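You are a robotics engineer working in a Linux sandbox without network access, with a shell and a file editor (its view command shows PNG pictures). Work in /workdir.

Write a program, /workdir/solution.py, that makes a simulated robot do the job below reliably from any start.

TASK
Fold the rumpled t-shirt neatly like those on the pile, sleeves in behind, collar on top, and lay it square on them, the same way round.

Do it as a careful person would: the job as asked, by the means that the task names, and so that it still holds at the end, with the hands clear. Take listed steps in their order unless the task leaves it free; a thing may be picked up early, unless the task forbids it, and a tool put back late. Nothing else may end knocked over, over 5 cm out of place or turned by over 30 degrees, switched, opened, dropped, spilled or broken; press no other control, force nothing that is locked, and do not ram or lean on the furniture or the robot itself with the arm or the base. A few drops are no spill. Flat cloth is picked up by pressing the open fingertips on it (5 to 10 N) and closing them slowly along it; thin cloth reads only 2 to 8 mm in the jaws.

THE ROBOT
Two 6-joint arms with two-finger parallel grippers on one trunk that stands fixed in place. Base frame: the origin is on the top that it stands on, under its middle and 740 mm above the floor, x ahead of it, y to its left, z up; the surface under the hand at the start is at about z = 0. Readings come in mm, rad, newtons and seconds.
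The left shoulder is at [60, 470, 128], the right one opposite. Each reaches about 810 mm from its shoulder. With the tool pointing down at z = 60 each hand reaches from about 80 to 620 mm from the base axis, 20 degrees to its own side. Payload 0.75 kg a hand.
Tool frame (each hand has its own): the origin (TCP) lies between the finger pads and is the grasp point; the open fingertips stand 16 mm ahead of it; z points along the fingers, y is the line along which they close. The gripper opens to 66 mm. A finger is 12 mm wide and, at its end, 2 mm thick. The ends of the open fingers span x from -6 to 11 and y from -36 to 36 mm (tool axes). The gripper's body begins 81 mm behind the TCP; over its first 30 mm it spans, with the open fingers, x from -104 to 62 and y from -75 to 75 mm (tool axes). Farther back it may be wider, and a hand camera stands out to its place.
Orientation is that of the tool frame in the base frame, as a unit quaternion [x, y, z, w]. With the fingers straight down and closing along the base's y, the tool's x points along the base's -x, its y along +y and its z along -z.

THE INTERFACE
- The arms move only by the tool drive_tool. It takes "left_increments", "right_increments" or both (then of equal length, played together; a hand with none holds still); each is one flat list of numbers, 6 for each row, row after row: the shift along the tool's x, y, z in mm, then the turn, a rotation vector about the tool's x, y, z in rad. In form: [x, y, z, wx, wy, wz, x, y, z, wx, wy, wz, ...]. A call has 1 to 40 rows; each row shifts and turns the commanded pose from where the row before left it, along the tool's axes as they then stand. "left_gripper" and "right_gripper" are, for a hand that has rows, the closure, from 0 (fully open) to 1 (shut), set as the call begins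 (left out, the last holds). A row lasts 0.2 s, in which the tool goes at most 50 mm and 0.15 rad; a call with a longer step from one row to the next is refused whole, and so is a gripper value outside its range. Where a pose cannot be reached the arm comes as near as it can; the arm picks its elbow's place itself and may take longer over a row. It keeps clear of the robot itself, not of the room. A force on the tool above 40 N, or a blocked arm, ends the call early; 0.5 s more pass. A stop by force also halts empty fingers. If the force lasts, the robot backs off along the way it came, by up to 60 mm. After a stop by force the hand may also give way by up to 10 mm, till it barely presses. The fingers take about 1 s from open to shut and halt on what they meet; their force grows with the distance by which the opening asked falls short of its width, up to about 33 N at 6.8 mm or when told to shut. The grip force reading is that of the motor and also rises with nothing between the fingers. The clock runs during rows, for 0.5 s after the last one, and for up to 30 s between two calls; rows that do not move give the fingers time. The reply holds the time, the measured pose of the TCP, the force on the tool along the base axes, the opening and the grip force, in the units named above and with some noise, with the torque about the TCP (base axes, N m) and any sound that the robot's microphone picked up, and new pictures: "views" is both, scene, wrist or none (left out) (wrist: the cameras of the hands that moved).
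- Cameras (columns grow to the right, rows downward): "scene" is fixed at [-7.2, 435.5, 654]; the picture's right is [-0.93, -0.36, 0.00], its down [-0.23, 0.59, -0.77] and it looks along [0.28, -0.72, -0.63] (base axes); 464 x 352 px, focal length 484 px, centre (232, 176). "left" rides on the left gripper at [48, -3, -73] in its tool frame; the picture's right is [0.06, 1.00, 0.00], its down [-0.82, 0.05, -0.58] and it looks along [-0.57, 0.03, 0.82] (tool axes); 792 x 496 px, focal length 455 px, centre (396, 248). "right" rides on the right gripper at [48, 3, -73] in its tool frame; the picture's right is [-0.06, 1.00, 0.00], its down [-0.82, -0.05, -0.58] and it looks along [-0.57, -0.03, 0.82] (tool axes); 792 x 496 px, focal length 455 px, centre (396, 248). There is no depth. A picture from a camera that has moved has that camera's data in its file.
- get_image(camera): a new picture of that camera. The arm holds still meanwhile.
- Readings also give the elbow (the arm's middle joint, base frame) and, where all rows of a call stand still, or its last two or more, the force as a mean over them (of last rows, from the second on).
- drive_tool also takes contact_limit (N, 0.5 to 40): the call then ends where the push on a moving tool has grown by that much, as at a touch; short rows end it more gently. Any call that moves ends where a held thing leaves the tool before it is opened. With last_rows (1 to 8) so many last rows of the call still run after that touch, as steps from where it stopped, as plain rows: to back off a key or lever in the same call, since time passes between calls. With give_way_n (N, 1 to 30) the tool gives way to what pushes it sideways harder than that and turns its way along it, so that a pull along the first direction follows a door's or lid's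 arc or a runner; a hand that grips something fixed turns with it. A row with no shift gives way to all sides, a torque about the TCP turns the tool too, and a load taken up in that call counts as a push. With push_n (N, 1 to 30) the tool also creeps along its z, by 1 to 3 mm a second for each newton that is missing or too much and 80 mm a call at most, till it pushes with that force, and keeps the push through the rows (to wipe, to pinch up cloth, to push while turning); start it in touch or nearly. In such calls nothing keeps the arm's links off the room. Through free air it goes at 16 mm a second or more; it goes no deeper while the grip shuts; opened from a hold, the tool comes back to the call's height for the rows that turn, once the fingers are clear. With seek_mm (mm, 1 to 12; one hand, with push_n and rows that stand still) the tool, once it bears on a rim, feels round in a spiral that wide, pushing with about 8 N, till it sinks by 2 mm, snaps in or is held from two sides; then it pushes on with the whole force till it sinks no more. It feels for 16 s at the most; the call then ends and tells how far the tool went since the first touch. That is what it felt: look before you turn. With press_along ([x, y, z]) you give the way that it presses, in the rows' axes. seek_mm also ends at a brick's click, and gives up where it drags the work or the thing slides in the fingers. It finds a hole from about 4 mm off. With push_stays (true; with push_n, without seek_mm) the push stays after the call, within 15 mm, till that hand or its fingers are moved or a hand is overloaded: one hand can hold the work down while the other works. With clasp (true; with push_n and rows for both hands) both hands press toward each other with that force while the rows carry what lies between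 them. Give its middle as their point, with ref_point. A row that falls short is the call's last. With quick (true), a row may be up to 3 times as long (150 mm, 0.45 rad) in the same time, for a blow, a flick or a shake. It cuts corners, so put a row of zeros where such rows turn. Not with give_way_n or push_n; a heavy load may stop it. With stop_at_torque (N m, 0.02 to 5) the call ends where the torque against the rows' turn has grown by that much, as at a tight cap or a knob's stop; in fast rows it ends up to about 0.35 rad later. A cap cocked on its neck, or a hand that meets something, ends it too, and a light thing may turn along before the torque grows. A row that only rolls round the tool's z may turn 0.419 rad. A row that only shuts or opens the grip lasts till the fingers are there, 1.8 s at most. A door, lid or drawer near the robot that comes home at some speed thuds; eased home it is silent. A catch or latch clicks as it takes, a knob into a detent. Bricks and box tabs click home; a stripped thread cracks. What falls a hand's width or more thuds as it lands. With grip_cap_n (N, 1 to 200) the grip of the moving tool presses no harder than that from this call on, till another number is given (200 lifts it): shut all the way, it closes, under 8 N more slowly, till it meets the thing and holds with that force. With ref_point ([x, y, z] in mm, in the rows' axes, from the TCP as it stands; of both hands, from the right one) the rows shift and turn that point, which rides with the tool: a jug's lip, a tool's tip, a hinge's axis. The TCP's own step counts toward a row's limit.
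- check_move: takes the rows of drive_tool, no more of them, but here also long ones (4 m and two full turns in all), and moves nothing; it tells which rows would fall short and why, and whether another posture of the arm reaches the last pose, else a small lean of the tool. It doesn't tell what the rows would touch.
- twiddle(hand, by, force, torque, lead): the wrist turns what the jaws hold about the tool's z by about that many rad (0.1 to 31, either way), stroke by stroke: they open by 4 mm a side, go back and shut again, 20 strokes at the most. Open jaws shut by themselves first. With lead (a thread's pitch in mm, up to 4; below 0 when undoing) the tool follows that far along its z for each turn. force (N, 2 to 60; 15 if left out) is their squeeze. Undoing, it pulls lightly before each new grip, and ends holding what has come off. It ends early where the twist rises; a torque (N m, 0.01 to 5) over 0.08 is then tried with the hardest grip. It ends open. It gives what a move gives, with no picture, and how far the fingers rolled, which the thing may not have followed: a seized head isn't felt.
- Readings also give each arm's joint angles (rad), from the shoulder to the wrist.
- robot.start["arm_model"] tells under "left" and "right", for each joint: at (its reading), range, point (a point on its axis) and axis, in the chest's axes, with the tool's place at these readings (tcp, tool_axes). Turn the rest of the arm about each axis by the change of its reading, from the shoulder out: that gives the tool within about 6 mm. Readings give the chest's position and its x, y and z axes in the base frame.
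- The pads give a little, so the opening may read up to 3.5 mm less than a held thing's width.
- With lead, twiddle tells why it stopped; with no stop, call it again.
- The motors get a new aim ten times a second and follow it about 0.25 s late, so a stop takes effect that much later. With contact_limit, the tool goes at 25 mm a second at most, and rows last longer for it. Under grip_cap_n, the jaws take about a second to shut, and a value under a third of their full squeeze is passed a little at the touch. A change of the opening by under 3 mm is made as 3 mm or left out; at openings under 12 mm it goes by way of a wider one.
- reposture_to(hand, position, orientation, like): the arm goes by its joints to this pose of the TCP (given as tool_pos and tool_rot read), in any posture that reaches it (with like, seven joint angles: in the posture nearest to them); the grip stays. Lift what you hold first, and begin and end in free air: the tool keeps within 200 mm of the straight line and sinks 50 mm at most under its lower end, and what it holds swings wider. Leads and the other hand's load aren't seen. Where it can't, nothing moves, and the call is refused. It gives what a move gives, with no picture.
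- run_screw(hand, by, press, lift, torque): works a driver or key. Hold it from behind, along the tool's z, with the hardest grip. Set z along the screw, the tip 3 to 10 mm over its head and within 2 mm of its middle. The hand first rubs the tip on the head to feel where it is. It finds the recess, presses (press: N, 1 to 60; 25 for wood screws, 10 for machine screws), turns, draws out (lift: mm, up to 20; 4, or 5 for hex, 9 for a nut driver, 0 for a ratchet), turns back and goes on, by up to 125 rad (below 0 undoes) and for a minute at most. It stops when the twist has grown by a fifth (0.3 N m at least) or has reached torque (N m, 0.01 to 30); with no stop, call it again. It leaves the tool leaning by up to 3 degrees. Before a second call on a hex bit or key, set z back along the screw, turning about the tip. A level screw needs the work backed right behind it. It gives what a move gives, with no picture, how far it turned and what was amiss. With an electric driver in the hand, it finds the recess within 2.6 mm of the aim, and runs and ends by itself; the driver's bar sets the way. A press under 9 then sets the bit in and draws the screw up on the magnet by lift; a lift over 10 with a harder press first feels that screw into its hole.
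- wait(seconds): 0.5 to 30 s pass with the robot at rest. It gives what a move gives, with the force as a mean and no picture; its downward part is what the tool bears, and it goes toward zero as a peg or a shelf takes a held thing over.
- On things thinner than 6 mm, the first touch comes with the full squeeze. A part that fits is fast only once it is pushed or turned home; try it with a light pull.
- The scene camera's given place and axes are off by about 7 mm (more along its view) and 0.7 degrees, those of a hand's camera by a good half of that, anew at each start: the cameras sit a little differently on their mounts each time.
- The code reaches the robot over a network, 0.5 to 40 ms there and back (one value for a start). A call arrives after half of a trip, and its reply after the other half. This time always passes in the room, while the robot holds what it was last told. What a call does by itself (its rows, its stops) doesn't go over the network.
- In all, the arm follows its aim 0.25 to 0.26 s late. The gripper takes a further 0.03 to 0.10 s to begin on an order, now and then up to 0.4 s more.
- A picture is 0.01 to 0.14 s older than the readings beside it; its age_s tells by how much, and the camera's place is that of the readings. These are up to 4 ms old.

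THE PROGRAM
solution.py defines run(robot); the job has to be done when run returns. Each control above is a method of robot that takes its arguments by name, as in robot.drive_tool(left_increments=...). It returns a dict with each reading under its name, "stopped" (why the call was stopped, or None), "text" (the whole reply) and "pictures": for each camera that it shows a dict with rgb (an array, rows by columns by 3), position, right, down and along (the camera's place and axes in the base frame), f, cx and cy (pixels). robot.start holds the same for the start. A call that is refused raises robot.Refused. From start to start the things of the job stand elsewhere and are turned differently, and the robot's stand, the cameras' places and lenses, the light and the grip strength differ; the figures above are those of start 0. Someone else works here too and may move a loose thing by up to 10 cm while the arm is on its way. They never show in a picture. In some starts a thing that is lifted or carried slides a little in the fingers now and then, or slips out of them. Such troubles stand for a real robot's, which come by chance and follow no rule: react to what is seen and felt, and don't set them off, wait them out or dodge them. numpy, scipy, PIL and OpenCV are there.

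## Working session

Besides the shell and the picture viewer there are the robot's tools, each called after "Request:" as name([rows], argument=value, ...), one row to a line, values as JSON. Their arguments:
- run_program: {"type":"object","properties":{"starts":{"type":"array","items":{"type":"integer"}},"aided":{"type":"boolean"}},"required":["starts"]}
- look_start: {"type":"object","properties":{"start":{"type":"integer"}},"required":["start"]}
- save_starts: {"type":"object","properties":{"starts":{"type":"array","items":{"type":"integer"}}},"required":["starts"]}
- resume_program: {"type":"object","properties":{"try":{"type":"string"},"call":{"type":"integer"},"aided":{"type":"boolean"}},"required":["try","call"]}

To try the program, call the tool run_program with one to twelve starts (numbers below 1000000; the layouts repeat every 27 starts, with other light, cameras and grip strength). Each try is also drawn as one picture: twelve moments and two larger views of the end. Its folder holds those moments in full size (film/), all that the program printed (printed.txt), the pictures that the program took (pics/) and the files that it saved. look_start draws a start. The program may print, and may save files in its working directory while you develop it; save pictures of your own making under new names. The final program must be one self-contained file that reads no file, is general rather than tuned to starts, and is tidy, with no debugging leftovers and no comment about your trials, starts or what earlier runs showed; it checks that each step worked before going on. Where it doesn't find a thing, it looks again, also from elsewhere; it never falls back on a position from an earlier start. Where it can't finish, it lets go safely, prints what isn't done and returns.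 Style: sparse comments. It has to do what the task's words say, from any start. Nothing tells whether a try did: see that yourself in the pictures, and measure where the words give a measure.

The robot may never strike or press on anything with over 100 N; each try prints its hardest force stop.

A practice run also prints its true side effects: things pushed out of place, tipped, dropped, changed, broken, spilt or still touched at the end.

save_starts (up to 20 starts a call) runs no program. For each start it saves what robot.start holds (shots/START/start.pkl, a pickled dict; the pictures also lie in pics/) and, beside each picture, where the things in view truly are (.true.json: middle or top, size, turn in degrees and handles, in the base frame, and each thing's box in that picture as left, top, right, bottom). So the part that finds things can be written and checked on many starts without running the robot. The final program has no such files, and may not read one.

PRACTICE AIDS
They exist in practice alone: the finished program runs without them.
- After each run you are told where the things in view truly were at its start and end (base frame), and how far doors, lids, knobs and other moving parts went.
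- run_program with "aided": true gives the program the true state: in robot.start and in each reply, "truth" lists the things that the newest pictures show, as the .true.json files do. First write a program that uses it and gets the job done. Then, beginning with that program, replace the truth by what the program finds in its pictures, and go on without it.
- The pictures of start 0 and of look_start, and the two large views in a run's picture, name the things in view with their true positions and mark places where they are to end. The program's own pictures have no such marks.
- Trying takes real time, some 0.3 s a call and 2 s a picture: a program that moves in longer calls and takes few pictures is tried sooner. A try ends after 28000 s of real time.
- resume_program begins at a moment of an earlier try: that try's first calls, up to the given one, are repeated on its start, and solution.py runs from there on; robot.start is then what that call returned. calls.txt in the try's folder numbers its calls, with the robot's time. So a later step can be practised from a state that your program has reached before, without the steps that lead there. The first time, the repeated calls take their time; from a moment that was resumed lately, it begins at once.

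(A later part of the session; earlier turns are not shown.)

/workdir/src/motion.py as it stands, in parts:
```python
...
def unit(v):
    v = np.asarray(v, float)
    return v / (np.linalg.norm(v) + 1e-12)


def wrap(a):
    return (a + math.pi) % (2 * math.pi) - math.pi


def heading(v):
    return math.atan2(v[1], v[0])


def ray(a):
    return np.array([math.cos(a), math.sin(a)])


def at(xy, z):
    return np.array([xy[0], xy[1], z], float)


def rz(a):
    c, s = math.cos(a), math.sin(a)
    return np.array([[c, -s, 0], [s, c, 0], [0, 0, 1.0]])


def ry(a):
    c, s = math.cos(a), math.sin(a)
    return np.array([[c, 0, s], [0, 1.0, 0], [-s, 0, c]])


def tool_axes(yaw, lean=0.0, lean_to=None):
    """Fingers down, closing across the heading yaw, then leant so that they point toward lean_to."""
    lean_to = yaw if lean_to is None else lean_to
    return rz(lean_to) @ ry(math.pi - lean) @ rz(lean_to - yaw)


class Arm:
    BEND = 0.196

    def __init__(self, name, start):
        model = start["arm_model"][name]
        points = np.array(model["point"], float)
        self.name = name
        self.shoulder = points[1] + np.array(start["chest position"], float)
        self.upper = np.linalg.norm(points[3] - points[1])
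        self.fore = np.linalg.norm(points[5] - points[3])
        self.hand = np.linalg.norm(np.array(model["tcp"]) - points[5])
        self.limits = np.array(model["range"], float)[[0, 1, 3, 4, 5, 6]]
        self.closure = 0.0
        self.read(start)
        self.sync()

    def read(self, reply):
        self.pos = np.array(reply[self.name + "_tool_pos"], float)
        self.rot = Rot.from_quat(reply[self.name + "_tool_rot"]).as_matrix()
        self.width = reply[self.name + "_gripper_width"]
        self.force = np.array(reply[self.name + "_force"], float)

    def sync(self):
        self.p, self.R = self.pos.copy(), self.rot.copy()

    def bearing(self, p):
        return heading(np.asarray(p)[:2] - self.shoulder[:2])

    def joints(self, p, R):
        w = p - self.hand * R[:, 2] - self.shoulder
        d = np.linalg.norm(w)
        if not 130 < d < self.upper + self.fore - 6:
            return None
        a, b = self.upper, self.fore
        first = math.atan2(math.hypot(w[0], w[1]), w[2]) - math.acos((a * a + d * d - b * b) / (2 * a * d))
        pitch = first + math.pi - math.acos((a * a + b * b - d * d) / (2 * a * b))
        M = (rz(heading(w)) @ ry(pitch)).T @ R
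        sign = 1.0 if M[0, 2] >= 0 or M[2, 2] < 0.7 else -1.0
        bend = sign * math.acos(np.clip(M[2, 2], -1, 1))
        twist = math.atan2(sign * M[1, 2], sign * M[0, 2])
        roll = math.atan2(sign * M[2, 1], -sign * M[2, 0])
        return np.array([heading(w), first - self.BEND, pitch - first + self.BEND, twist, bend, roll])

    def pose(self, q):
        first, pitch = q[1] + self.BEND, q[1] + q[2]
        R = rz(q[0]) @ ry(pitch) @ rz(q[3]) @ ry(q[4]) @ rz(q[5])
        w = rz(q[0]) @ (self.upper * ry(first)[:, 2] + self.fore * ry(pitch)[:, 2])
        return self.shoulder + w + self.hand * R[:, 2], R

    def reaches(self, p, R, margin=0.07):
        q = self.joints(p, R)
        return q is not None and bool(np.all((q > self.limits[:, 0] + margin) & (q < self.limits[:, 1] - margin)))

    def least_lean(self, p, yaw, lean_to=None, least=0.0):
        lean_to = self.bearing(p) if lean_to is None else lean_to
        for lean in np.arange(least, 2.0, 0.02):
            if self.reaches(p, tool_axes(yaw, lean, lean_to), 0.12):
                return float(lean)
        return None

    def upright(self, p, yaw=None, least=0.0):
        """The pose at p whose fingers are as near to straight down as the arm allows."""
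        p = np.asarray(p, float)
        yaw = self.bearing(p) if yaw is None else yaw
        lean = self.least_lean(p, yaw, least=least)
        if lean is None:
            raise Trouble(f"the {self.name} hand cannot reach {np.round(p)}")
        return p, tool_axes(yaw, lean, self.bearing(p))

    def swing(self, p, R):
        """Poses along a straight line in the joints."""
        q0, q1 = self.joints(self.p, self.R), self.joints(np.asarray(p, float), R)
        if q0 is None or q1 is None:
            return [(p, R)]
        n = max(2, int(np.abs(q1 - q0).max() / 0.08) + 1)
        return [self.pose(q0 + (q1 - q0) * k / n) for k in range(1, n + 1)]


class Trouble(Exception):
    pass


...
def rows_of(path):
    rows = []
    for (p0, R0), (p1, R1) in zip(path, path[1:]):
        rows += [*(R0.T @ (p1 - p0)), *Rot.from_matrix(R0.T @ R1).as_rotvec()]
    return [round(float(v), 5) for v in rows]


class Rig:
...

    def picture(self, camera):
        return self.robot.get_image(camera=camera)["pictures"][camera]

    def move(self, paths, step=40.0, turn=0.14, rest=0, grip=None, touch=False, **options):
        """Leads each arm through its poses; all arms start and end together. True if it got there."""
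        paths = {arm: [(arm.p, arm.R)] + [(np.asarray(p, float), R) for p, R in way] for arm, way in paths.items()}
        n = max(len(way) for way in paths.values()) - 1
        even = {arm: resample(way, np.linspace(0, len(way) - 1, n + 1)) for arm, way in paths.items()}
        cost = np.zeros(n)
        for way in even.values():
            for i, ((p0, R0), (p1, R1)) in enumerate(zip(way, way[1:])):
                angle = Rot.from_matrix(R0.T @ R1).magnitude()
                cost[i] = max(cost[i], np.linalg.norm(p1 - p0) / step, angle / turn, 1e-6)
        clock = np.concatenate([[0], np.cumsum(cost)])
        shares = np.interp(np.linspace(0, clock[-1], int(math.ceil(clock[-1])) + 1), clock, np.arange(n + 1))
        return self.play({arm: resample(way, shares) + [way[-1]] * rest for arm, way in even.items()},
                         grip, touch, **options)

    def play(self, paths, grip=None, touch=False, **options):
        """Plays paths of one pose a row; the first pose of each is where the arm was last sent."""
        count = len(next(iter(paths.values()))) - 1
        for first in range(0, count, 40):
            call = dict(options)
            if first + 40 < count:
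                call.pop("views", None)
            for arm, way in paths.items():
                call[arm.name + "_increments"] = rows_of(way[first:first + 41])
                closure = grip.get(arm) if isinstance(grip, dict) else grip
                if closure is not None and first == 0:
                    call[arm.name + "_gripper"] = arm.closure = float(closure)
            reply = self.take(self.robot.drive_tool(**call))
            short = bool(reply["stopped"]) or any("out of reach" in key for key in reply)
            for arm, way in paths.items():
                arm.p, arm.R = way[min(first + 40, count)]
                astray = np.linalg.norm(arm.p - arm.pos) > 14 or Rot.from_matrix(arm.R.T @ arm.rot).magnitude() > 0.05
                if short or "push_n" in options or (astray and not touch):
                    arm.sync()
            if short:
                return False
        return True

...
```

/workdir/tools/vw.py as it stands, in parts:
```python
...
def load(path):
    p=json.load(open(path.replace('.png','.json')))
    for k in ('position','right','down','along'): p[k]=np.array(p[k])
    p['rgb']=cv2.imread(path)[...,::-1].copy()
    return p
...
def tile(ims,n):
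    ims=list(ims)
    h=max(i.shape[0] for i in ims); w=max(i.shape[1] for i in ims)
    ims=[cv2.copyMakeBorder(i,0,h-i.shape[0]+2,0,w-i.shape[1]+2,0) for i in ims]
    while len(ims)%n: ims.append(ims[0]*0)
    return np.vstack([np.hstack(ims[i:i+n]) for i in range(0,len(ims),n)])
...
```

```bash
cd /workdir; python3 - <<'E'
s=open('src/motion.py').read()
a=s.index('class Arm:'); b=s.index('class Trouble')
s=s[:a]+'''class Arm:
    """One arm. Its poses are true ones: the joints' errors are taken off on the way to the motors."""

    BEND = 0.196

    def __init__(self, name, start):
        model = start["arm_model"][name]
        points = np.array(model["point"], float)
        self.name = name
        self.side = 1.0 if points[1, 1] > 0 else -1.0
        self.shoulder = points[1] + np.array(start["chest position"], float)
        self.upper = np.linalg.norm(points[3] - points[1])
        self.fore = np.linalg.norm(points[5] - points[3])
        self.hand = np.linalg.norm(np.array(model["tcp"]) - points[5])
        self.limits = np.array(model["range"], float)[[0, 1, 3, 4, 5, 6]]
        self.error = np.zeros(12)
        self.fingers = None
        self.closure = 0.0
        self.read(start)
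        self.sync()

    def read(self, reply):
        self.reading = (np.array(reply[self.name + "_tool_pos"], float),
                        Rot.from_quat(reply[self.name + "_tool_rot"]).as_matrix())
        self.pos, self.rot = self.true(*self.reading)
        self.width = reply[self.name + "_gripper_width"]
        self.force = np.array(reply[self.name + "_force"], float)

    def sync(self):
        self.p, self.R = self.pos.copy(), self.rot.copy()

    def correct(self, error):
        sent = self.motor(self.p, self.R)
        self.error = np.array(error)
        self.p, self.R = self.true(*sent)
        self.pos, self.rot = self.true(*self.reading)

    def true(self, p, R):
        return self.pose(self.joints(p, R) + self.error[:6])

    def motor(self, p, R):
        return self.pose(self.joints(p, R) - self.error[:6])

    def bearing(self, p):
        return heading(np.asarray(p)[:2] - self.shoulder[:2])

    def joints(self, p, R):
        w = p - self.hand * R[:, 2] - self.shoulder
        a, b = self.upper, self.fore
        d = np.clip(np.linalg.norm(w), 50, a + b - 1e-3)
        first = math.atan2(math.hypot(w[0], w[1]), w[2]) - math.acos((a * a + d * d - b * b) / (2 * a * d))
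        elbow = math.pi - math.acos((a * a + b * b - d * d) / (2 * a * b))
        M = (rz(heading(w)) @ ry(first + elbow)).T @ R
        return np.array([heading(w), first - self.BEND, elbow + self.BEND, math.atan2(M[1, 2], M[0, 2]),
                         math.acos(np.clip(M[2, 2], -1, 1)), math.atan2(M[2, 1], -M[2, 0])])

    def pose(self, q):
        first, pitch = q[1] + self.BEND, q[1] + q[2]
        R = rz(q[0]) @ ry(pitch) @ rz(q[3]) @ ry(q[4]) @ rz(q[5])
        w = rz(q[0]) @ (self.upper * ry(first)[:, 2] + self.fore * ry(pitch)[:, 2])
        return self.shoulder + w + self.hand * R[:, 2], R

    def reaches(self, p, R, margin=0.05):
        q = self.joints(np.asarray(p, float), R) - self.error[:6]
        inside = np.all((q > self.limits[:, 0] + margin) & (q < self.limits[:, 1] - margin))
        return bool(inside and q[2] > self.BEND + 0.3 + margin and q[4] > 0.2 and abs(q[3]) < 1.6)

    def least_lean(self, p, yaw, lean_to=None, least=0.0):
        lean_to = self.bearing(p) if lean_to is None else lean_to
        for lean in np.arange(least, 2.0, 0.02):
            if self.reaches(p, tool_axes(yaw, lean, lean_to), 0.1):
                return float(lean)
        return None

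    def upright(self, p, yaw=None, least=0.0):
        """The pose at p whose fingers are as near to straight down as the arm allows."""
        p = np.asarray(p, float)
        yaw = self.bearing(p) if yaw is None else yaw
        lean = self.least_lean(p, yaw, least=least)
        if lean is None:
            raise Trouble(f"the {self.name} hand cannot reach {np.round(p)}")
        return p, tool_axes(yaw, lean, self.bearing(p))

    def swing(self, p, R):
        """Poses along a straight line in the joints."""
        q0, q1 = self.joints(self.p, self.R), self.joints(np.asarray(p, float), R)
        n = max(2, int(np.abs(q1 - q0).max() / 0.08) + 1)
        return [self.pose(q0 + (q1 - q0) * k / n) for k in range(1, n + 1)]


'''+s[b:]
s=s.replace('''rows_of(way[first:first + 41])''','''rows_of([arm.motor(*pose) for pose in way[first:first + 41]])''')
s=s.replace('''    def picture(self, camera):
        return self.robot.get_image(camera=camera)["pictures"][camera]

''','')
s=s.replace('step=40.0, turn=0.14','step=40.0, turn=0.135')
open('src/motion.py','w').write(s)
E
cat > src/vision.py <<'E'


CELL = 2.0
ORIGIN = np.array([-40.0, -560.0])
SHAPE = (345, 610)
GRID = np.stack(np.meshgrid(*[ORIGIN[k] + CELL * np.arange(SHAPE[k]) for k in (0, 1)], indexing="ij"), -1)


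def disc(radius):
    return cv2.getStructuringElement(cv2.MORPH_ELLIPSE, (2 * int(radius) + 1,) * 2)


def grown(mask, radius):
    change = cv2.dilate if radius > 0 else cv2.erode
    return change(mask.astype(np.uint8), disc(abs(radius))) > 0


def blobs(mask, least=1):
    """The connected parts of a mask, the largest first."""
    _, labels, stats, _ = cv2.connectedComponentsWithStats(mask.astype(np.uint8))
    areas = stats[1:, cv2.CC_STAT_AREA]
    return [labels == k + 1 for k in np.argsort(-areas) if areas[k] >= least]


def outline(mask):
    contour = max(cv2.findContours(mask.astype(np.uint8), cv2.RETR_EXTERNAL, cv2.CHAIN_APPROX_NONE)[0], key=len)
    return ORIGIN + CELL * contour[:, 0, ::-1]


def filled(points):
    mask = np.zeros(SHAPE, np.uint8)
    cells = (np.asarray(points) - ORIGIN) / CELL
    cv2.fillPoly(mask, [np.round(cells[:, ::-1] * 16).astype(np.int32)], 1, shift=4)
    return mask > 0


def sample(field, points):
    cells = (np.asarray(points, float) - ORIGIN) / CELL
    return ndimage.map_coordinates(field.astype(np.float32), np.moveaxis(np.atleast_2d(cells), -1, 0),
                                   order=1, mode="nearest")


def depth_in(mask):
    """Distance from the mask's edge in mm, positive inside."""
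    inside, outside = (cv2.distanceTransform(m.astype(np.uint8), cv2.DIST_L2, 5) for m in (mask, ~mask))
    return CELL * np.where(mask, inside - 0.5, 0.5 - outside)


class View:
    """A picture with its camera, its pixels sorted into table, cloth and print."""

    def __init__(self, picture, arm=None):
        self.rgb = np.ascontiguousarray(picture["rgb"])
        self.f, self.centre = picture["f"], np.array([picture["cx"], picture["cy"]], float)
        self.told = (np.array(picture["position"], float),
                     np.column_stack([picture["right"], picture["down"], picture["along"]]).astype(float))
        self.arm = arm
        if arm:
            p, R = arm.reading
            self.q = arm.joints(p, R)
            self.mount = (R.T @ (self.told[0] - p), R.T @ self.told[1])
        self.aim(arm.error if arm else np.zeros(6))
        self.sort()

    def aim(self, error):
        shift, turn = error[-6:-3], Rot.from_rotvec(error[-3:]).as_matrix()
        if self.arm:
            p, R = self.arm.pose(self.q + error[:6])
            self.place, self.axes = p + R @ (self.mount[0] + shift), R @ turn @ self.mount[1]
        else:
            self.place, self.axes = self.told[0] + shift, turn @ self.told[1]

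    def sort(self):
        r, g, b = np.moveaxis(np.log(cv2.GaussianBlur(self.rgb.astype(np.float32), (0, 0), 1.0) + 6), -1, 0)
        warm, green, light = r - b, g - (r + b) / 2, np.exp(np.maximum(np.maximum(r, g), b))
        free = ~self.arm.fingers if self.arm and self.arm.fingers is not None else np.ones(r.shape, bool)
        self.cloth = free & (warm > 0.55) & (r - g > 0.12) & (green > -0.08) & (light > 62)
        vivid = free & ((green > 0.3) & (warm < 0.2) | (green < -0.3) & (warm < 0.7)) & (light > 70)
        self.print = grown(grown(vivid, -2), 2)
        self.table = free & (warm < -0.12) & (light > 45) & ~self.print

    def pixels(self, points):
        d = (np.asarray(points, float) - self.place) @ self.axes
        return self.centre + self.f * d[..., :2] / np.maximum(d[..., 2:], 1e-3)

    def ground(self, pixels, z=0.0):
        pixels = np.asarray(pixels, float)
        d = np.concatenate([(pixels - self.centre) / self.f, np.ones(pixels.shape[:-1] + (1,))], -1) @ self.axes.T
        return (self.place + d * ((z - self.place[2]) / d[..., 2:]))[..., :2]

    def plan(self, image, z=0.0):
        """The image as it would lie on the level z, on the grid."""
        uv = (self.pixels(np.dstack([GRID, np.full(SHAPE, z)])) - 0.5).astype(np.float32)
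        out = cv2.remap(image.astype(np.float32), np.clip(uv, -99, 9999), None, cv2.INTER_LINEAR)
        return out > 0.5 if image.dtype == bool else out

    def specks(self):
        """Marks on the table: rows of x, y, pixel column, pixel row and colour."""
        bare = grown(grown(self.table, 5), -9) & ~grown(ndimage.binary_fill_holes(grown(self.cloth, 6)), 2)
        weight = self.plan(bare).astype(np.float32)
        blur = max(0.5, 0.3 * CELL * self.f / self.place[2])
        tone = np.log(self.plan(cv2.GaussianBlur(self.rgb, (0, 0), blur)) + 8) * weight[..., None]
        fine, coarse = (cv2.GaussianBlur(tone, (0, 0), s) / (cv2.GaussianBlur(weight, (0, 0), s)[..., None] + 1e-4)
                        for s in (0.8, 3.0))
        detail = (fine - coarse) * weight[..., None]
        size = np.linalg.norm(detail, axis=2)
        grain = cv2.GaussianBlur(np.minimum(size, 0.06), (0, 0), 9) / (cv2.GaussianBlur(weight, (0, 0), 9) + 1e-4)
        peaks = (size == ndimage.maximum_filter(size, 5)) & (size > np.maximum(4 * grain, 0.04)) & grown(weight, -2)
        found = []
        for i, j in sorted(zip(*np.nonzero(peaks[3:-3, 3:-3])), key=lambda c: -size[c[0] + 3, c[1] + 3]):
            colour, peak = unit(detail[i + 3, j + 3]), size[i + 3, j + 3]
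            spot = np.maximum(detail[i:i + 7, j:j + 7] @ colour / peak - 0.4, 0)
            if max(spot[[0, -1]].max(), spot[:, [0, -1]].max()) < 0.1:
                xy = ORIGIN + CELL * (np.array([i, j]) + ndimage.center_of_mass(spot))
                found.append([*xy, *self.pixels(at(xy, 0)), *colour])
        return np.array(found[:60]).reshape(-1, 7)


def same_specks(a, b):
    """Index pairs of the specks that a small shift and turn lay on each other."""
    za, zb = a[:, 0] + 1j * a[:, 1], b[:, 0] + 1j * b[:, 1]
    i, j = np.nonzero((np.abs(za[:, None] - zb) < 95) & (a[:, 4:] @ b[:, 4:].T > 0.85))
    best = np.zeros(len(i), bool)
    for k in range(len(i)):
        da, db = za[i] - za[i[k]], zb[j] - zb[j[k]]
        turns = db[k:] / (da[k:] + 1e-9)
        turns = turns[(np.abs(da[k:]) > 30) & (np.abs(da[k:]) < 250) & (np.abs(turns - 1) < 0.2)]
        if len(turns):
            fits = np.abs(turns[:, None] * da - db) < 2.5 + 0.015 * np.abs(da)
            best = max(best, fits[np.argmax(fits.sum(1))], key=np.sum)
    i, j = i[best], j[best]
    return (i, j) if min(len(set(i)), len(set(j))) >= 6 else (i[:0], j[:0])


def calibrate(views, arms):
    """Finds the errors of the joints and cameras that make the views agree; returns the agreeing specks of each arm."""
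    marks = [view.specks() for view in views]
    links = [(m, n, marks[m][i, 2:4], marks[n][j, 2:4]) for m in range(len(views)) for n in range(m)
             for i, j in [same_specks(marks[m], marks[n])] if len(i)]
    if not links:
        return [0] * len(arms)
    hand = np.r_[np.radians([1, 0.7, 0.7, 2.5, 2, 2]), [3.0] * 3, np.radians([0.35] * 3)]
    spread = np.r_[hand, hand, [5.0] * 3, np.radians([0.5] * 3)]
    part = {arms[0]: slice(0, 12), arms[1]: slice(12, 24), None: slice(24, 30)}

    def gaps(x):
        for view in views:
            view.aim((x * spread)[part[view.arm]])
        return np.concatenate([views[m].ground(a) - views[n].ground(b) for m, n, a, b in links])

    def misfit(x, scale):
        gap = gaps(x)
        square = (gap ** 2).sum(1, keepdims=True) + 1e-9
        return np.r_[(gap * np.sqrt(np.log1p(square / scale ** 2) / square)).ravel(), x]

    x = np.zeros(30)
    for scale in (12.0, 4.0, 1.5):
        x = optimize.least_squares(misfit, x, args=(scale,), max_nfev=12).x
    agree = np.linalg.norm(gaps(x), axis=1) < 3
    for arm in arms:
        arm.correct((x * spread)[part[arm]])
    return [int((agree & np.concatenate([[arm in (views[m].arm, views[n].arm)] * len(a) for m, n, a, _ in links])).sum())
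            for arm in arms]


def find_fingers(views):
    """The pixels of a hand's camera that its open fingers hide."""
    light = np.max([cv2.GaussianBlur(view.rgb[..., 2], (0, 0), 2) for view in views], axis=0)
    hidden = ~np.any([view.table & (view.rgb[..., 2] > 70) for view in views], axis=0) & (light < 110)
    hidden[:hidden.shape[0] // 6] = False
    return grown(grown(grown(hidden, -3), 18), -11)


def footprint(views, z=4.0, wall=1e3):
    """Where all views that see the level z see cloth, and where none sees anything."""
    cloth = np.any([view.plan(view.cloth | view.print, z) for view in views], axis=0)
    table = np.any([view.plan(view.table, z) for view in views], axis=0)
    mask = grown(grown(cloth & ~table & (GRID[..., 0] < wall), 2), -2)
    return grown(grown(ndimage.binary_fill_holes(mask), -1), 1), ~cloth & ~table
E
cat >> src/debug.py <<'E'


_count = [0]
def dump(name, views, mask=None, pts=(), polys=(), z=4.0):
    acc = np.zeros(SHAPE + (3,), np.float32); w = np.zeros(SHAPE, np.float32)
    for v in views:
        ok = np.ones(v.rgb.shape[:2], bool) if not v.arm or v.arm.fingers is None else ~v.arm.fingers
        k = v.plan(ok, z) * (0.02 + 0.98 * v.plan(v.cloth | v.table | v.print, z)) * (1 if v.arm else 0.05)
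        acc += v.plan(v.rgb, z) * k[..., None]; w += k
    im = np.ascontiguousarray((acc / (w[..., None] + 1e-6))[..., ::-1].astype(np.uint8))
    c = lambda p: tuple(int(round(x)) for x in ((np.asarray(p)[:2] - ORIGIN) / CELL)[::-1])
    if mask is not None: im[grown(mask, 1) & ~mask] = (0, 255, 0)
    for poly in polys: cv2.polylines(im, [np.array([c(p) for p in poly])], True, (255, 255, 255), 1)
    for p in pts: cv2.circle(im, c(p), 3, (255, 0, 0), -1)
    for x in range(0, 700, 100):
        for y in range(-500, 700, 100): cv2.circle(im, c((x, y)), 1, (255, 255, 255) if x and y else (0, 255, 255), -1)
    _count[0] += 1
    cv2.imwrite(f'd{_count[0]:02d}_{name}.png', im[::-1, ::-1])
E
cat > tools/t_cal.py <<'E'
import pickle,time,os
exec(''.join(open(f'/workdir/src/{n}.py').read() for n in ('motion','vision','debug')))
np.set_printoptions(precision=1,suppress=True,linewidth=200)
os.chdir('/workdir/view'); os.system('rm -f d*_*.png')
for s in range(12):
    st,log=pickle.load(open(f'/workdir/runs/007_start{s}/log.pkl','rb'))
    arms={h:Arm(h,st) for h in('left','right')}; t=time.time()
    views=[View(st['pictures']['scene'])]
    for k in (0,1,2,5,7,15,16,17,20,22):
        h,r,p=log[k]; arms[h].read(r); views.append(View(p,arms[h]))
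    for a in arms.values(): a.fingers=find_fingers([v for v in views if v.arm is a])
    for v in views: v.sort()
    n=calibrate(views,list(arms.values()))
    print(s,n,round(time.time()-t,1),*[np.r_[np.degrees(a.error[:6]),a.error[6:9]] for a in arms.values()])
    m,u=footprint(views)
    dump(str(s),views,m)
    if s<3:
        v=views[1]; im=v.rgb[...,::-1].copy(); im[v.arm.fingers]//=2; im[v.arm.fingers,1]+=80; im[v.cloth,2]=255; im[v.table,0]=255; im[v.print]=255; cv2.imwrite(f'm{s}.png',im)
E
python3 tools/t_cal.py; python3 - <<'E'
import sys; sys.path.insert(0,'/workdir/tools')
from vw import *
cv2.imwrite('view/a.png',tile([cv2.imread(f) for f in sorted(glob.glob('view/d*_*.png'))[:9]]+[cv2.resize(cv2.imread(f'view/m{s}.png'),(610,345)) for s in range(3)],3))
E
```

```text
0 [645, 562] 1.5 [-1.6  0.3 -0.1  2.6 -2.2 -0.8  6.6  2.8 -3.2] [ 0.2  0.3 -0.3 -2.8  2.  -4.3 -3.1  1.2 -5.5]
1 [637, 664] 1.4 [ 0.5  0.2 -0.6 -1.1  1.3  0.2  2.2  0.4  1.9] [ 0.4  0.3  0.7 -0.9 -0.8 -1.1 -0.6 -2.1  0. ]
2 [747, 703] 1.4 [-1.4  0.3 -0.1  1.6 -2.4 -1.2 -3.2  5.3  6.9] [-1.2  0.3  0.4  1.1  1.   1.1  1.5  0.6 -1. ]
3 [692, 710] 1.5 [-0.4 -0.1  1.2  0.7  0.4  1.  -6.   1.5  2.1] [-0.4 -0.3  0.7  0.6  2.2 -3.1 -0.9  0.3  3. ]
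4 [530, 484] 1.3 [-0.9  0.1  1.1  4.1  0.4  0.8 -0.9 -0.   0.2] [-1.1 -0.1  0.2  4.9 -0.6 -0.8  2.9 -0.6 -9. ]
5 [752, 748] 1.3 [-0.1  0.  -0.4  1.5  1.9 -0.2  0.4  1.4 -1.3] [ 0.4  0.4  0.4  0.1 -0.9  0.1  1.8 -3.7 -0.3]
6 [513, 531] 1.3 [ 1.6 -0.4  0.6 -2.4  0.8  0.3  1.4 -0.5 -0.6] [ 1.5  0.1 -0.  -2.4 -1.8  1.6 -0.7  2.3  1.9]
7 [688, 685] 1.3 [-0.7 -0.1 -0.6  2.1  0.9  0.4 -0.1  2.6  1.5] [-0.1 -0.2  0.1  0.4  0.1 -2.5 -0.  -0.8 -3.7]
8 [529, 495] 1.2 [ 0.3 -0.3  0.1  0.6  1.9 -0.9 -3.9  0.   4. ] [-0.4  0.1 -0.5  2.5  0.6  1.6  1.9  5.3 -0.6]
9 [657, 617] 1.2 [ 0.3  0.  -0.8 -1.1 -0.6 -2.3  1.5 -4.3 -0.6] [ 0.5 -0.   0.1 -2.1 -1.2  1.7 -2.9 -1.6  7.3]
10 [539, 557] 1.4 [-0.7  0.2  0.6  3.4  1.8  1.6 -9.7  3.7 -2.6] [ 0.8  0.2 -0.2 -0.3 -0.1  2.2 -1.3  0.6  0.5]
11 [567, 539] 1.3 [ 0.5 -0.   0.9 -0.9  1.8  1.   2.9 -1.3 -5.6] [ 0.2 -0.3  0.5  0.1  0.6 -1.1  5.8 -0.2 -3.9]
```

View /workdir/view/a.png

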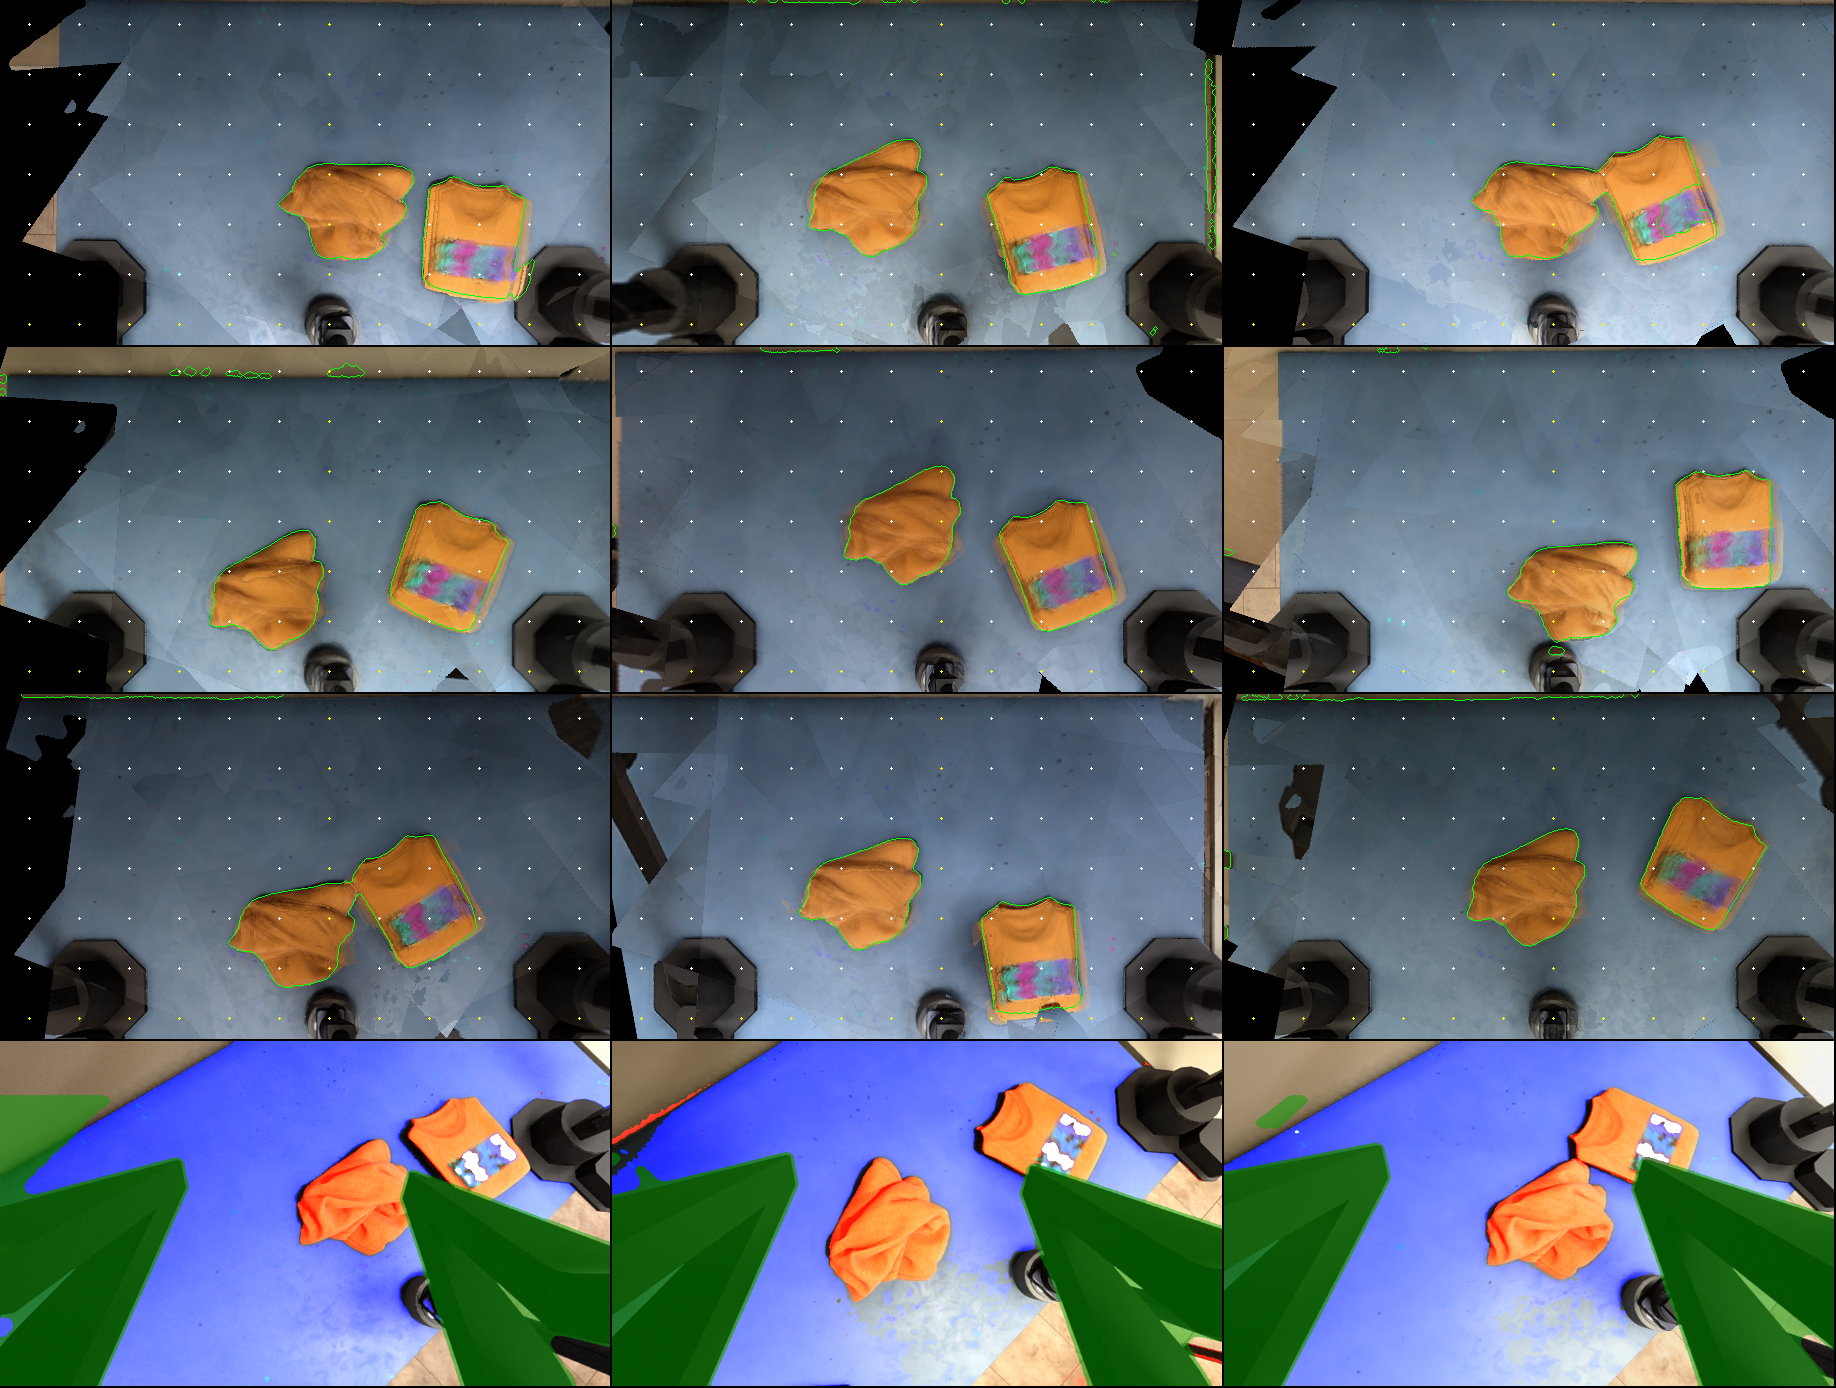

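```bash
cd /workdir; cat >> src/vision.py <<'E'


def find_wall(views):
    """How far ahead the table ends."""
    table = np.any([view.plan(view.table) for view in views], axis=0)
    return float(np.percentile(np.where(table, GRID[..., 0], 0).max(0)[130:480], 40))


class Slab:
    """A flat rectangle: its middle, the heading of its collar end, its length, width and height."""

    def __init__(self, centre, yaw, length, width, top=0.0):
        self.centre, self.yaw, self.length, self.width, self.top = np.array(centre), yaw, length, width, top

    def place(self, along, across=0.0):
        return self.centre + along * ray(self.yaw) + across * ray(self.yaw + math.pi / 2)

    def local(self, points):
        return (np.asarray(points) - self.centre) @ rz(self.yaw)[:2, :2]

    def corners(self, margin=0.0):
        return np.array([self.place(a * (self.length / 2 + margin), b * (self.width / 2 + margin))
                         for a, b in ((1, 1), (1, -1), (-1, -1), (-1, 1))])


def fit_slab(mask, seed, yaw):
    """The rectangle that the edges of the mask around the seed follow."""
    slab = Slab(seed, yaw, 120.0, 120.0)
    steps = np.arange(0.0, 220.0)

    def reach(starts, way):
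        inside = sample(mask, np.array(starts)[:, None] + steps[:, None] * ray(slab.yaw + way)) > 0.5
        return np.argmin(inside, axis=1)

    for _ in range(4):
        along = np.linspace(-0.38, 0.3, 25) * slab.length
        left, right = (reach([slab.place(a) for a in along], way) for way in (math.pi / 2, -math.pi / 2))
        pairs = [(i, j) for i in range(25) for j in range(i + 8, 25)]
        slope = np.median([(edge[j] - edge[i]) / (along[j] - along[i]) for edge in (left, -right) for i, j in pairs])
        starts = [slab.place(0, c) for c in np.linspace(-0.35, 0.35, 25) * slab.width]
        ahead, behind = np.percentile(reach(starts, 0), 85), np.percentile(reach(starts, math.pi), 70)
        left, right = np.median(left - slope * along), np.median(right + slope * along)
        slab = Slab(slab.place((ahead - behind) / 2, (left - right) / 2), slab.yaw + math.atan(slope),
                    ahead + behind, left + right)
    return slab


def find_pile(views, wall, near=None):
    """The top shirt of the pile, found by its print, whose parallax also gives its height."""
    def marks(z):
        seen = np.sum([view.plan(view.print, z) for view in views], axis=0) * (GRID[..., 0] < wall - 10)
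        return seen if near is None else seen * (np.linalg.norm(GRID - near, axis=2) < 230)

    parts = blobs(grown(grown(marks(40.0) > 0, 14), -14), 600)
    if not parts:
        return None
    area = grown(parts[0], 12)
    levels = np.arange(10.0, 96.0, 3.0)
    top = float(levels[np.argmax([(marks(z)[area] ** 2).sum() / marks(z)[area].sum() for z in levels])])
    points = GRID[(marks(top) > 0) & area]
    seed, (a, b), angle = cv2.minAreaRect(points.astype(np.float32))
    yaw = math.radians(angle) + (math.pi / 2 if a > b else 0.0)
    mask = footprint(views, top, wall)[0] | filled(cv2.convexHull(points.astype(np.float32))[:, 0])
    slab = fit_slab(mask, seed, yaw)
    if slab.local(seed)[0] > 0:
        slab = fit_slab(mask, seed, yaw + math.pi)
    slab.yaw, slab.top = wrap(slab.yaw), top
    return slab


def tip_toward(mask, score, inset=18.0):
    """A grip point just inside the outline's best-scoring point, and the heading in which that tip points."""
    edge = outline(mask)
    tip = edge[np.argmax(ndimage.gaussian_filter1d(score(edge), 2, mode="wrap"))]
    points = GRID[mask]
    way = unit(tip - points[np.linalg.norm(points - tip, axis=1) < 45].mean(0))
    return tip - inset * way, heading(way)
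E
cat > tools/t_pile.py <<'E'
import pickle,time,os,json
exec(''.join(open(f'/workdir/src/{n}.py').read() for n in ('motion','vision','debug')))
np.set_printoptions(precision=1,suppress=True,linewidth=200)
os.chdir('/workdir/view'); os.system('rm -f d*_*.png')
for s in range(12):
    st,log=pickle.load(open(f'/workdir/runs/007_start{s}/log.pkl','rb'))
    arms={h:Arm(h,st) for h in('left','right')}; t=time.time()
    views=[View(st['pictures']['scene'])]
    for k in (0,1,2,5,7,15,16,17,20,22):
        h,r,p=log[k]; arms[h].read(r); views.append(View(p,arms[h]))
    for a in arms.values(): a.fingers=find_fingers([v for v in views if v.arm is a])
    for v in views: v.sort()
    n=calibrate(views,list(arms.values()))
    wall=find_wall(views); t=time.time()
    pile=find_pile(views,wall); tr=[t for t in log[15][1]['truth'] if 'size' in t][0]
    print(s,round(time.time()-t,1),wall,pile.local(tr['centre'][:2]),round(np.degrees(pile.yaw)-90-tr['yaw'],1),round(pile.length),round(pile.width),pile.top)
    m,u=footprint(views,4,wall-10); m=blobs(grown(grown(m&~filled(pile.corners(12)),-3),3))[0]
    c=GRID[m].mean(0); p,a=tip_toward(m,lambda e:np.linalg.norm(e-c,axis=1))
    dump(str(s),views,m,[p],[pile.corners()],z=pile.top)
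E
python3 tools/t_pile.py; python3 - <<'E'
import sys; sys.path.insert(0,'/workdir/tools')
from vw import *
cv2.imwrite('view/a.png',tile([cv2.imread(f)[90:,150:560] for f in sorted(glob.glob('view/d*_*.png'))],4))
E
```

```text
Traceback (most recent call last):
  File "/workdir/tools/t_pile.py", line 15, in <module>
    pile=find_pile(views,wall); tr=[t for t in log[15][1]['truth'] if 'size' in t][0]
                                   ~~~~~~~~~~~~~~~~~~~~~~~~~~~~~~~~~~~~~~~~~~~~~~~^^^
IndexError: list index out of range
Traceback (most recent call last):
  File "<stdin>", line 3, in <module>
  File "/workdir/tools/vw.py", line 21, in tile
    h=max(i.shape[0] for i in ims); w=max(i.shape[1] for i in ims)
ValueError: max() iterable argument is empty
```

View /workdir/view/a.png

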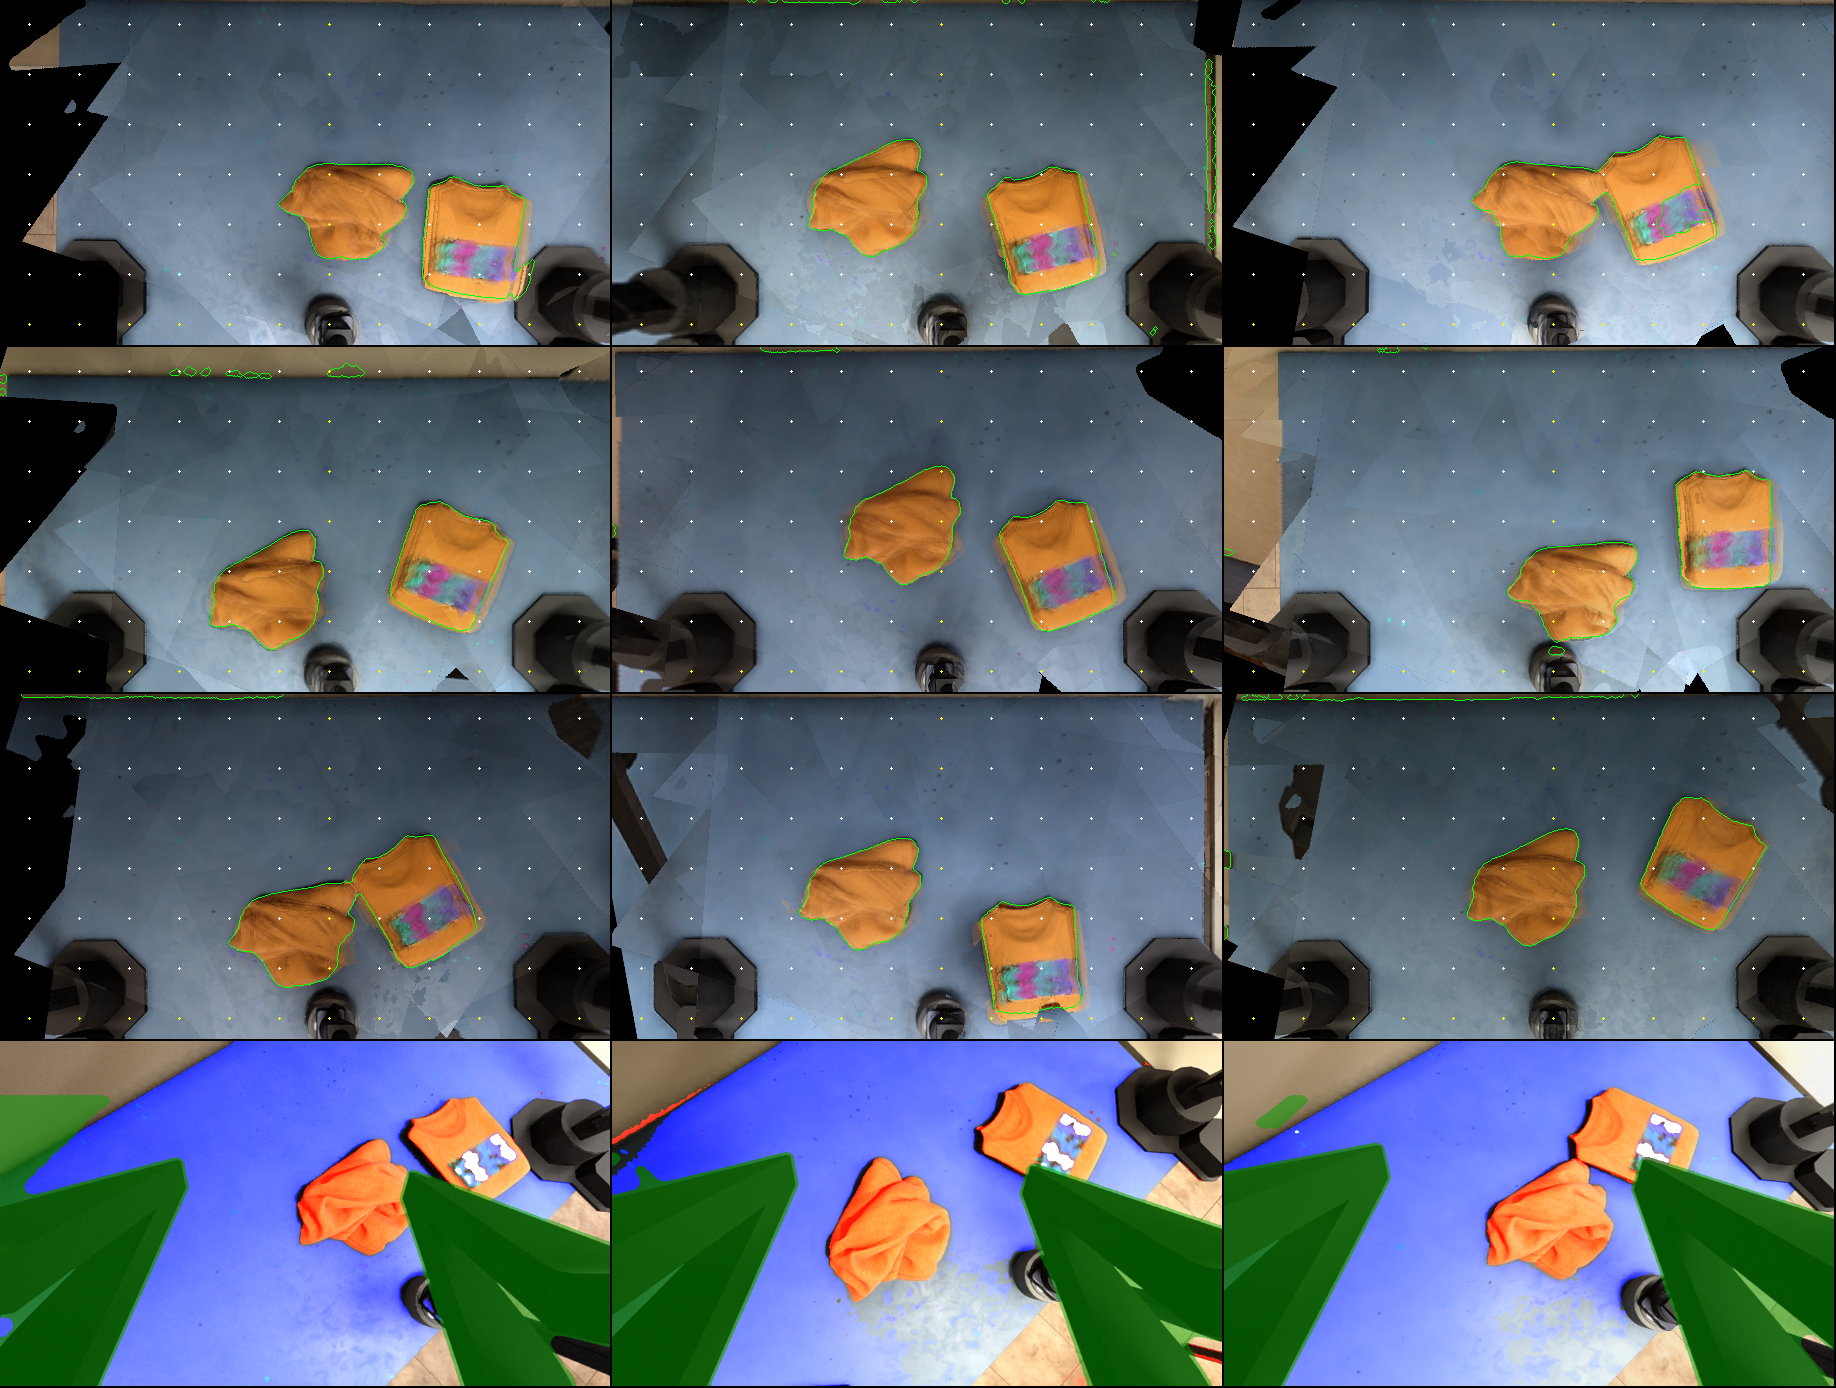

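```bash
cd /workdir; sed -i "s/\[t for t in log\[15\]\[1\]\['truth'\] if 'size' in t\]\[0\]/[t for l in log for t in l[1]['truth'] if 'size' in t and t['centre'][2]>25][0]/" tools/t_pile.py; python3 tools/t_pile.py; python3 - <<'E'
import sys; sys.path.insert(0,'/workdir/tools')
from vw import *
cv2.imwrite('view/a.png',tile([cv2.imread(f)[90:,180:540] for f in sorted(glob.glob('view/d*_*.png'))],4))
E
```

```text
0 5.1 644.0 [6.3 3.7] 0.4 220 182 37.0
1 4.2 642.0 [0.5 2.3] 0.7 220 183 37.0
2 4.1 646.0 [4.6 1.8] 1.8 215 182 37.0
3 3.7 588.0 [12.2  1.3] 0.8 219 178 37.0
4 4.3 640.0 [-0.1 -4. ] 1.6 220 182 37.0
5 4.5 642.0 [ 0.4 -2.6] 0.2 216 178 37.0
6 4.4 642.0 [-0.8 -0.5] 2.0 218 180 37.0
7 4.3 644.0 [13.1 -2.4] 2.3 234 180 37.0
8 4.2 640.0 [ 6.3 -3.7] 1.7 218 178 37.0
9 4.2 648.0 [-3.2  2.2] 0.8 216 182 37.0
10 3.9 636.0 [ 6.6 -2.9] 1.4 216 180 40.0
11 3.9 634.0 [ 7.8 -3.3] 0.3 218 180 37.0
```

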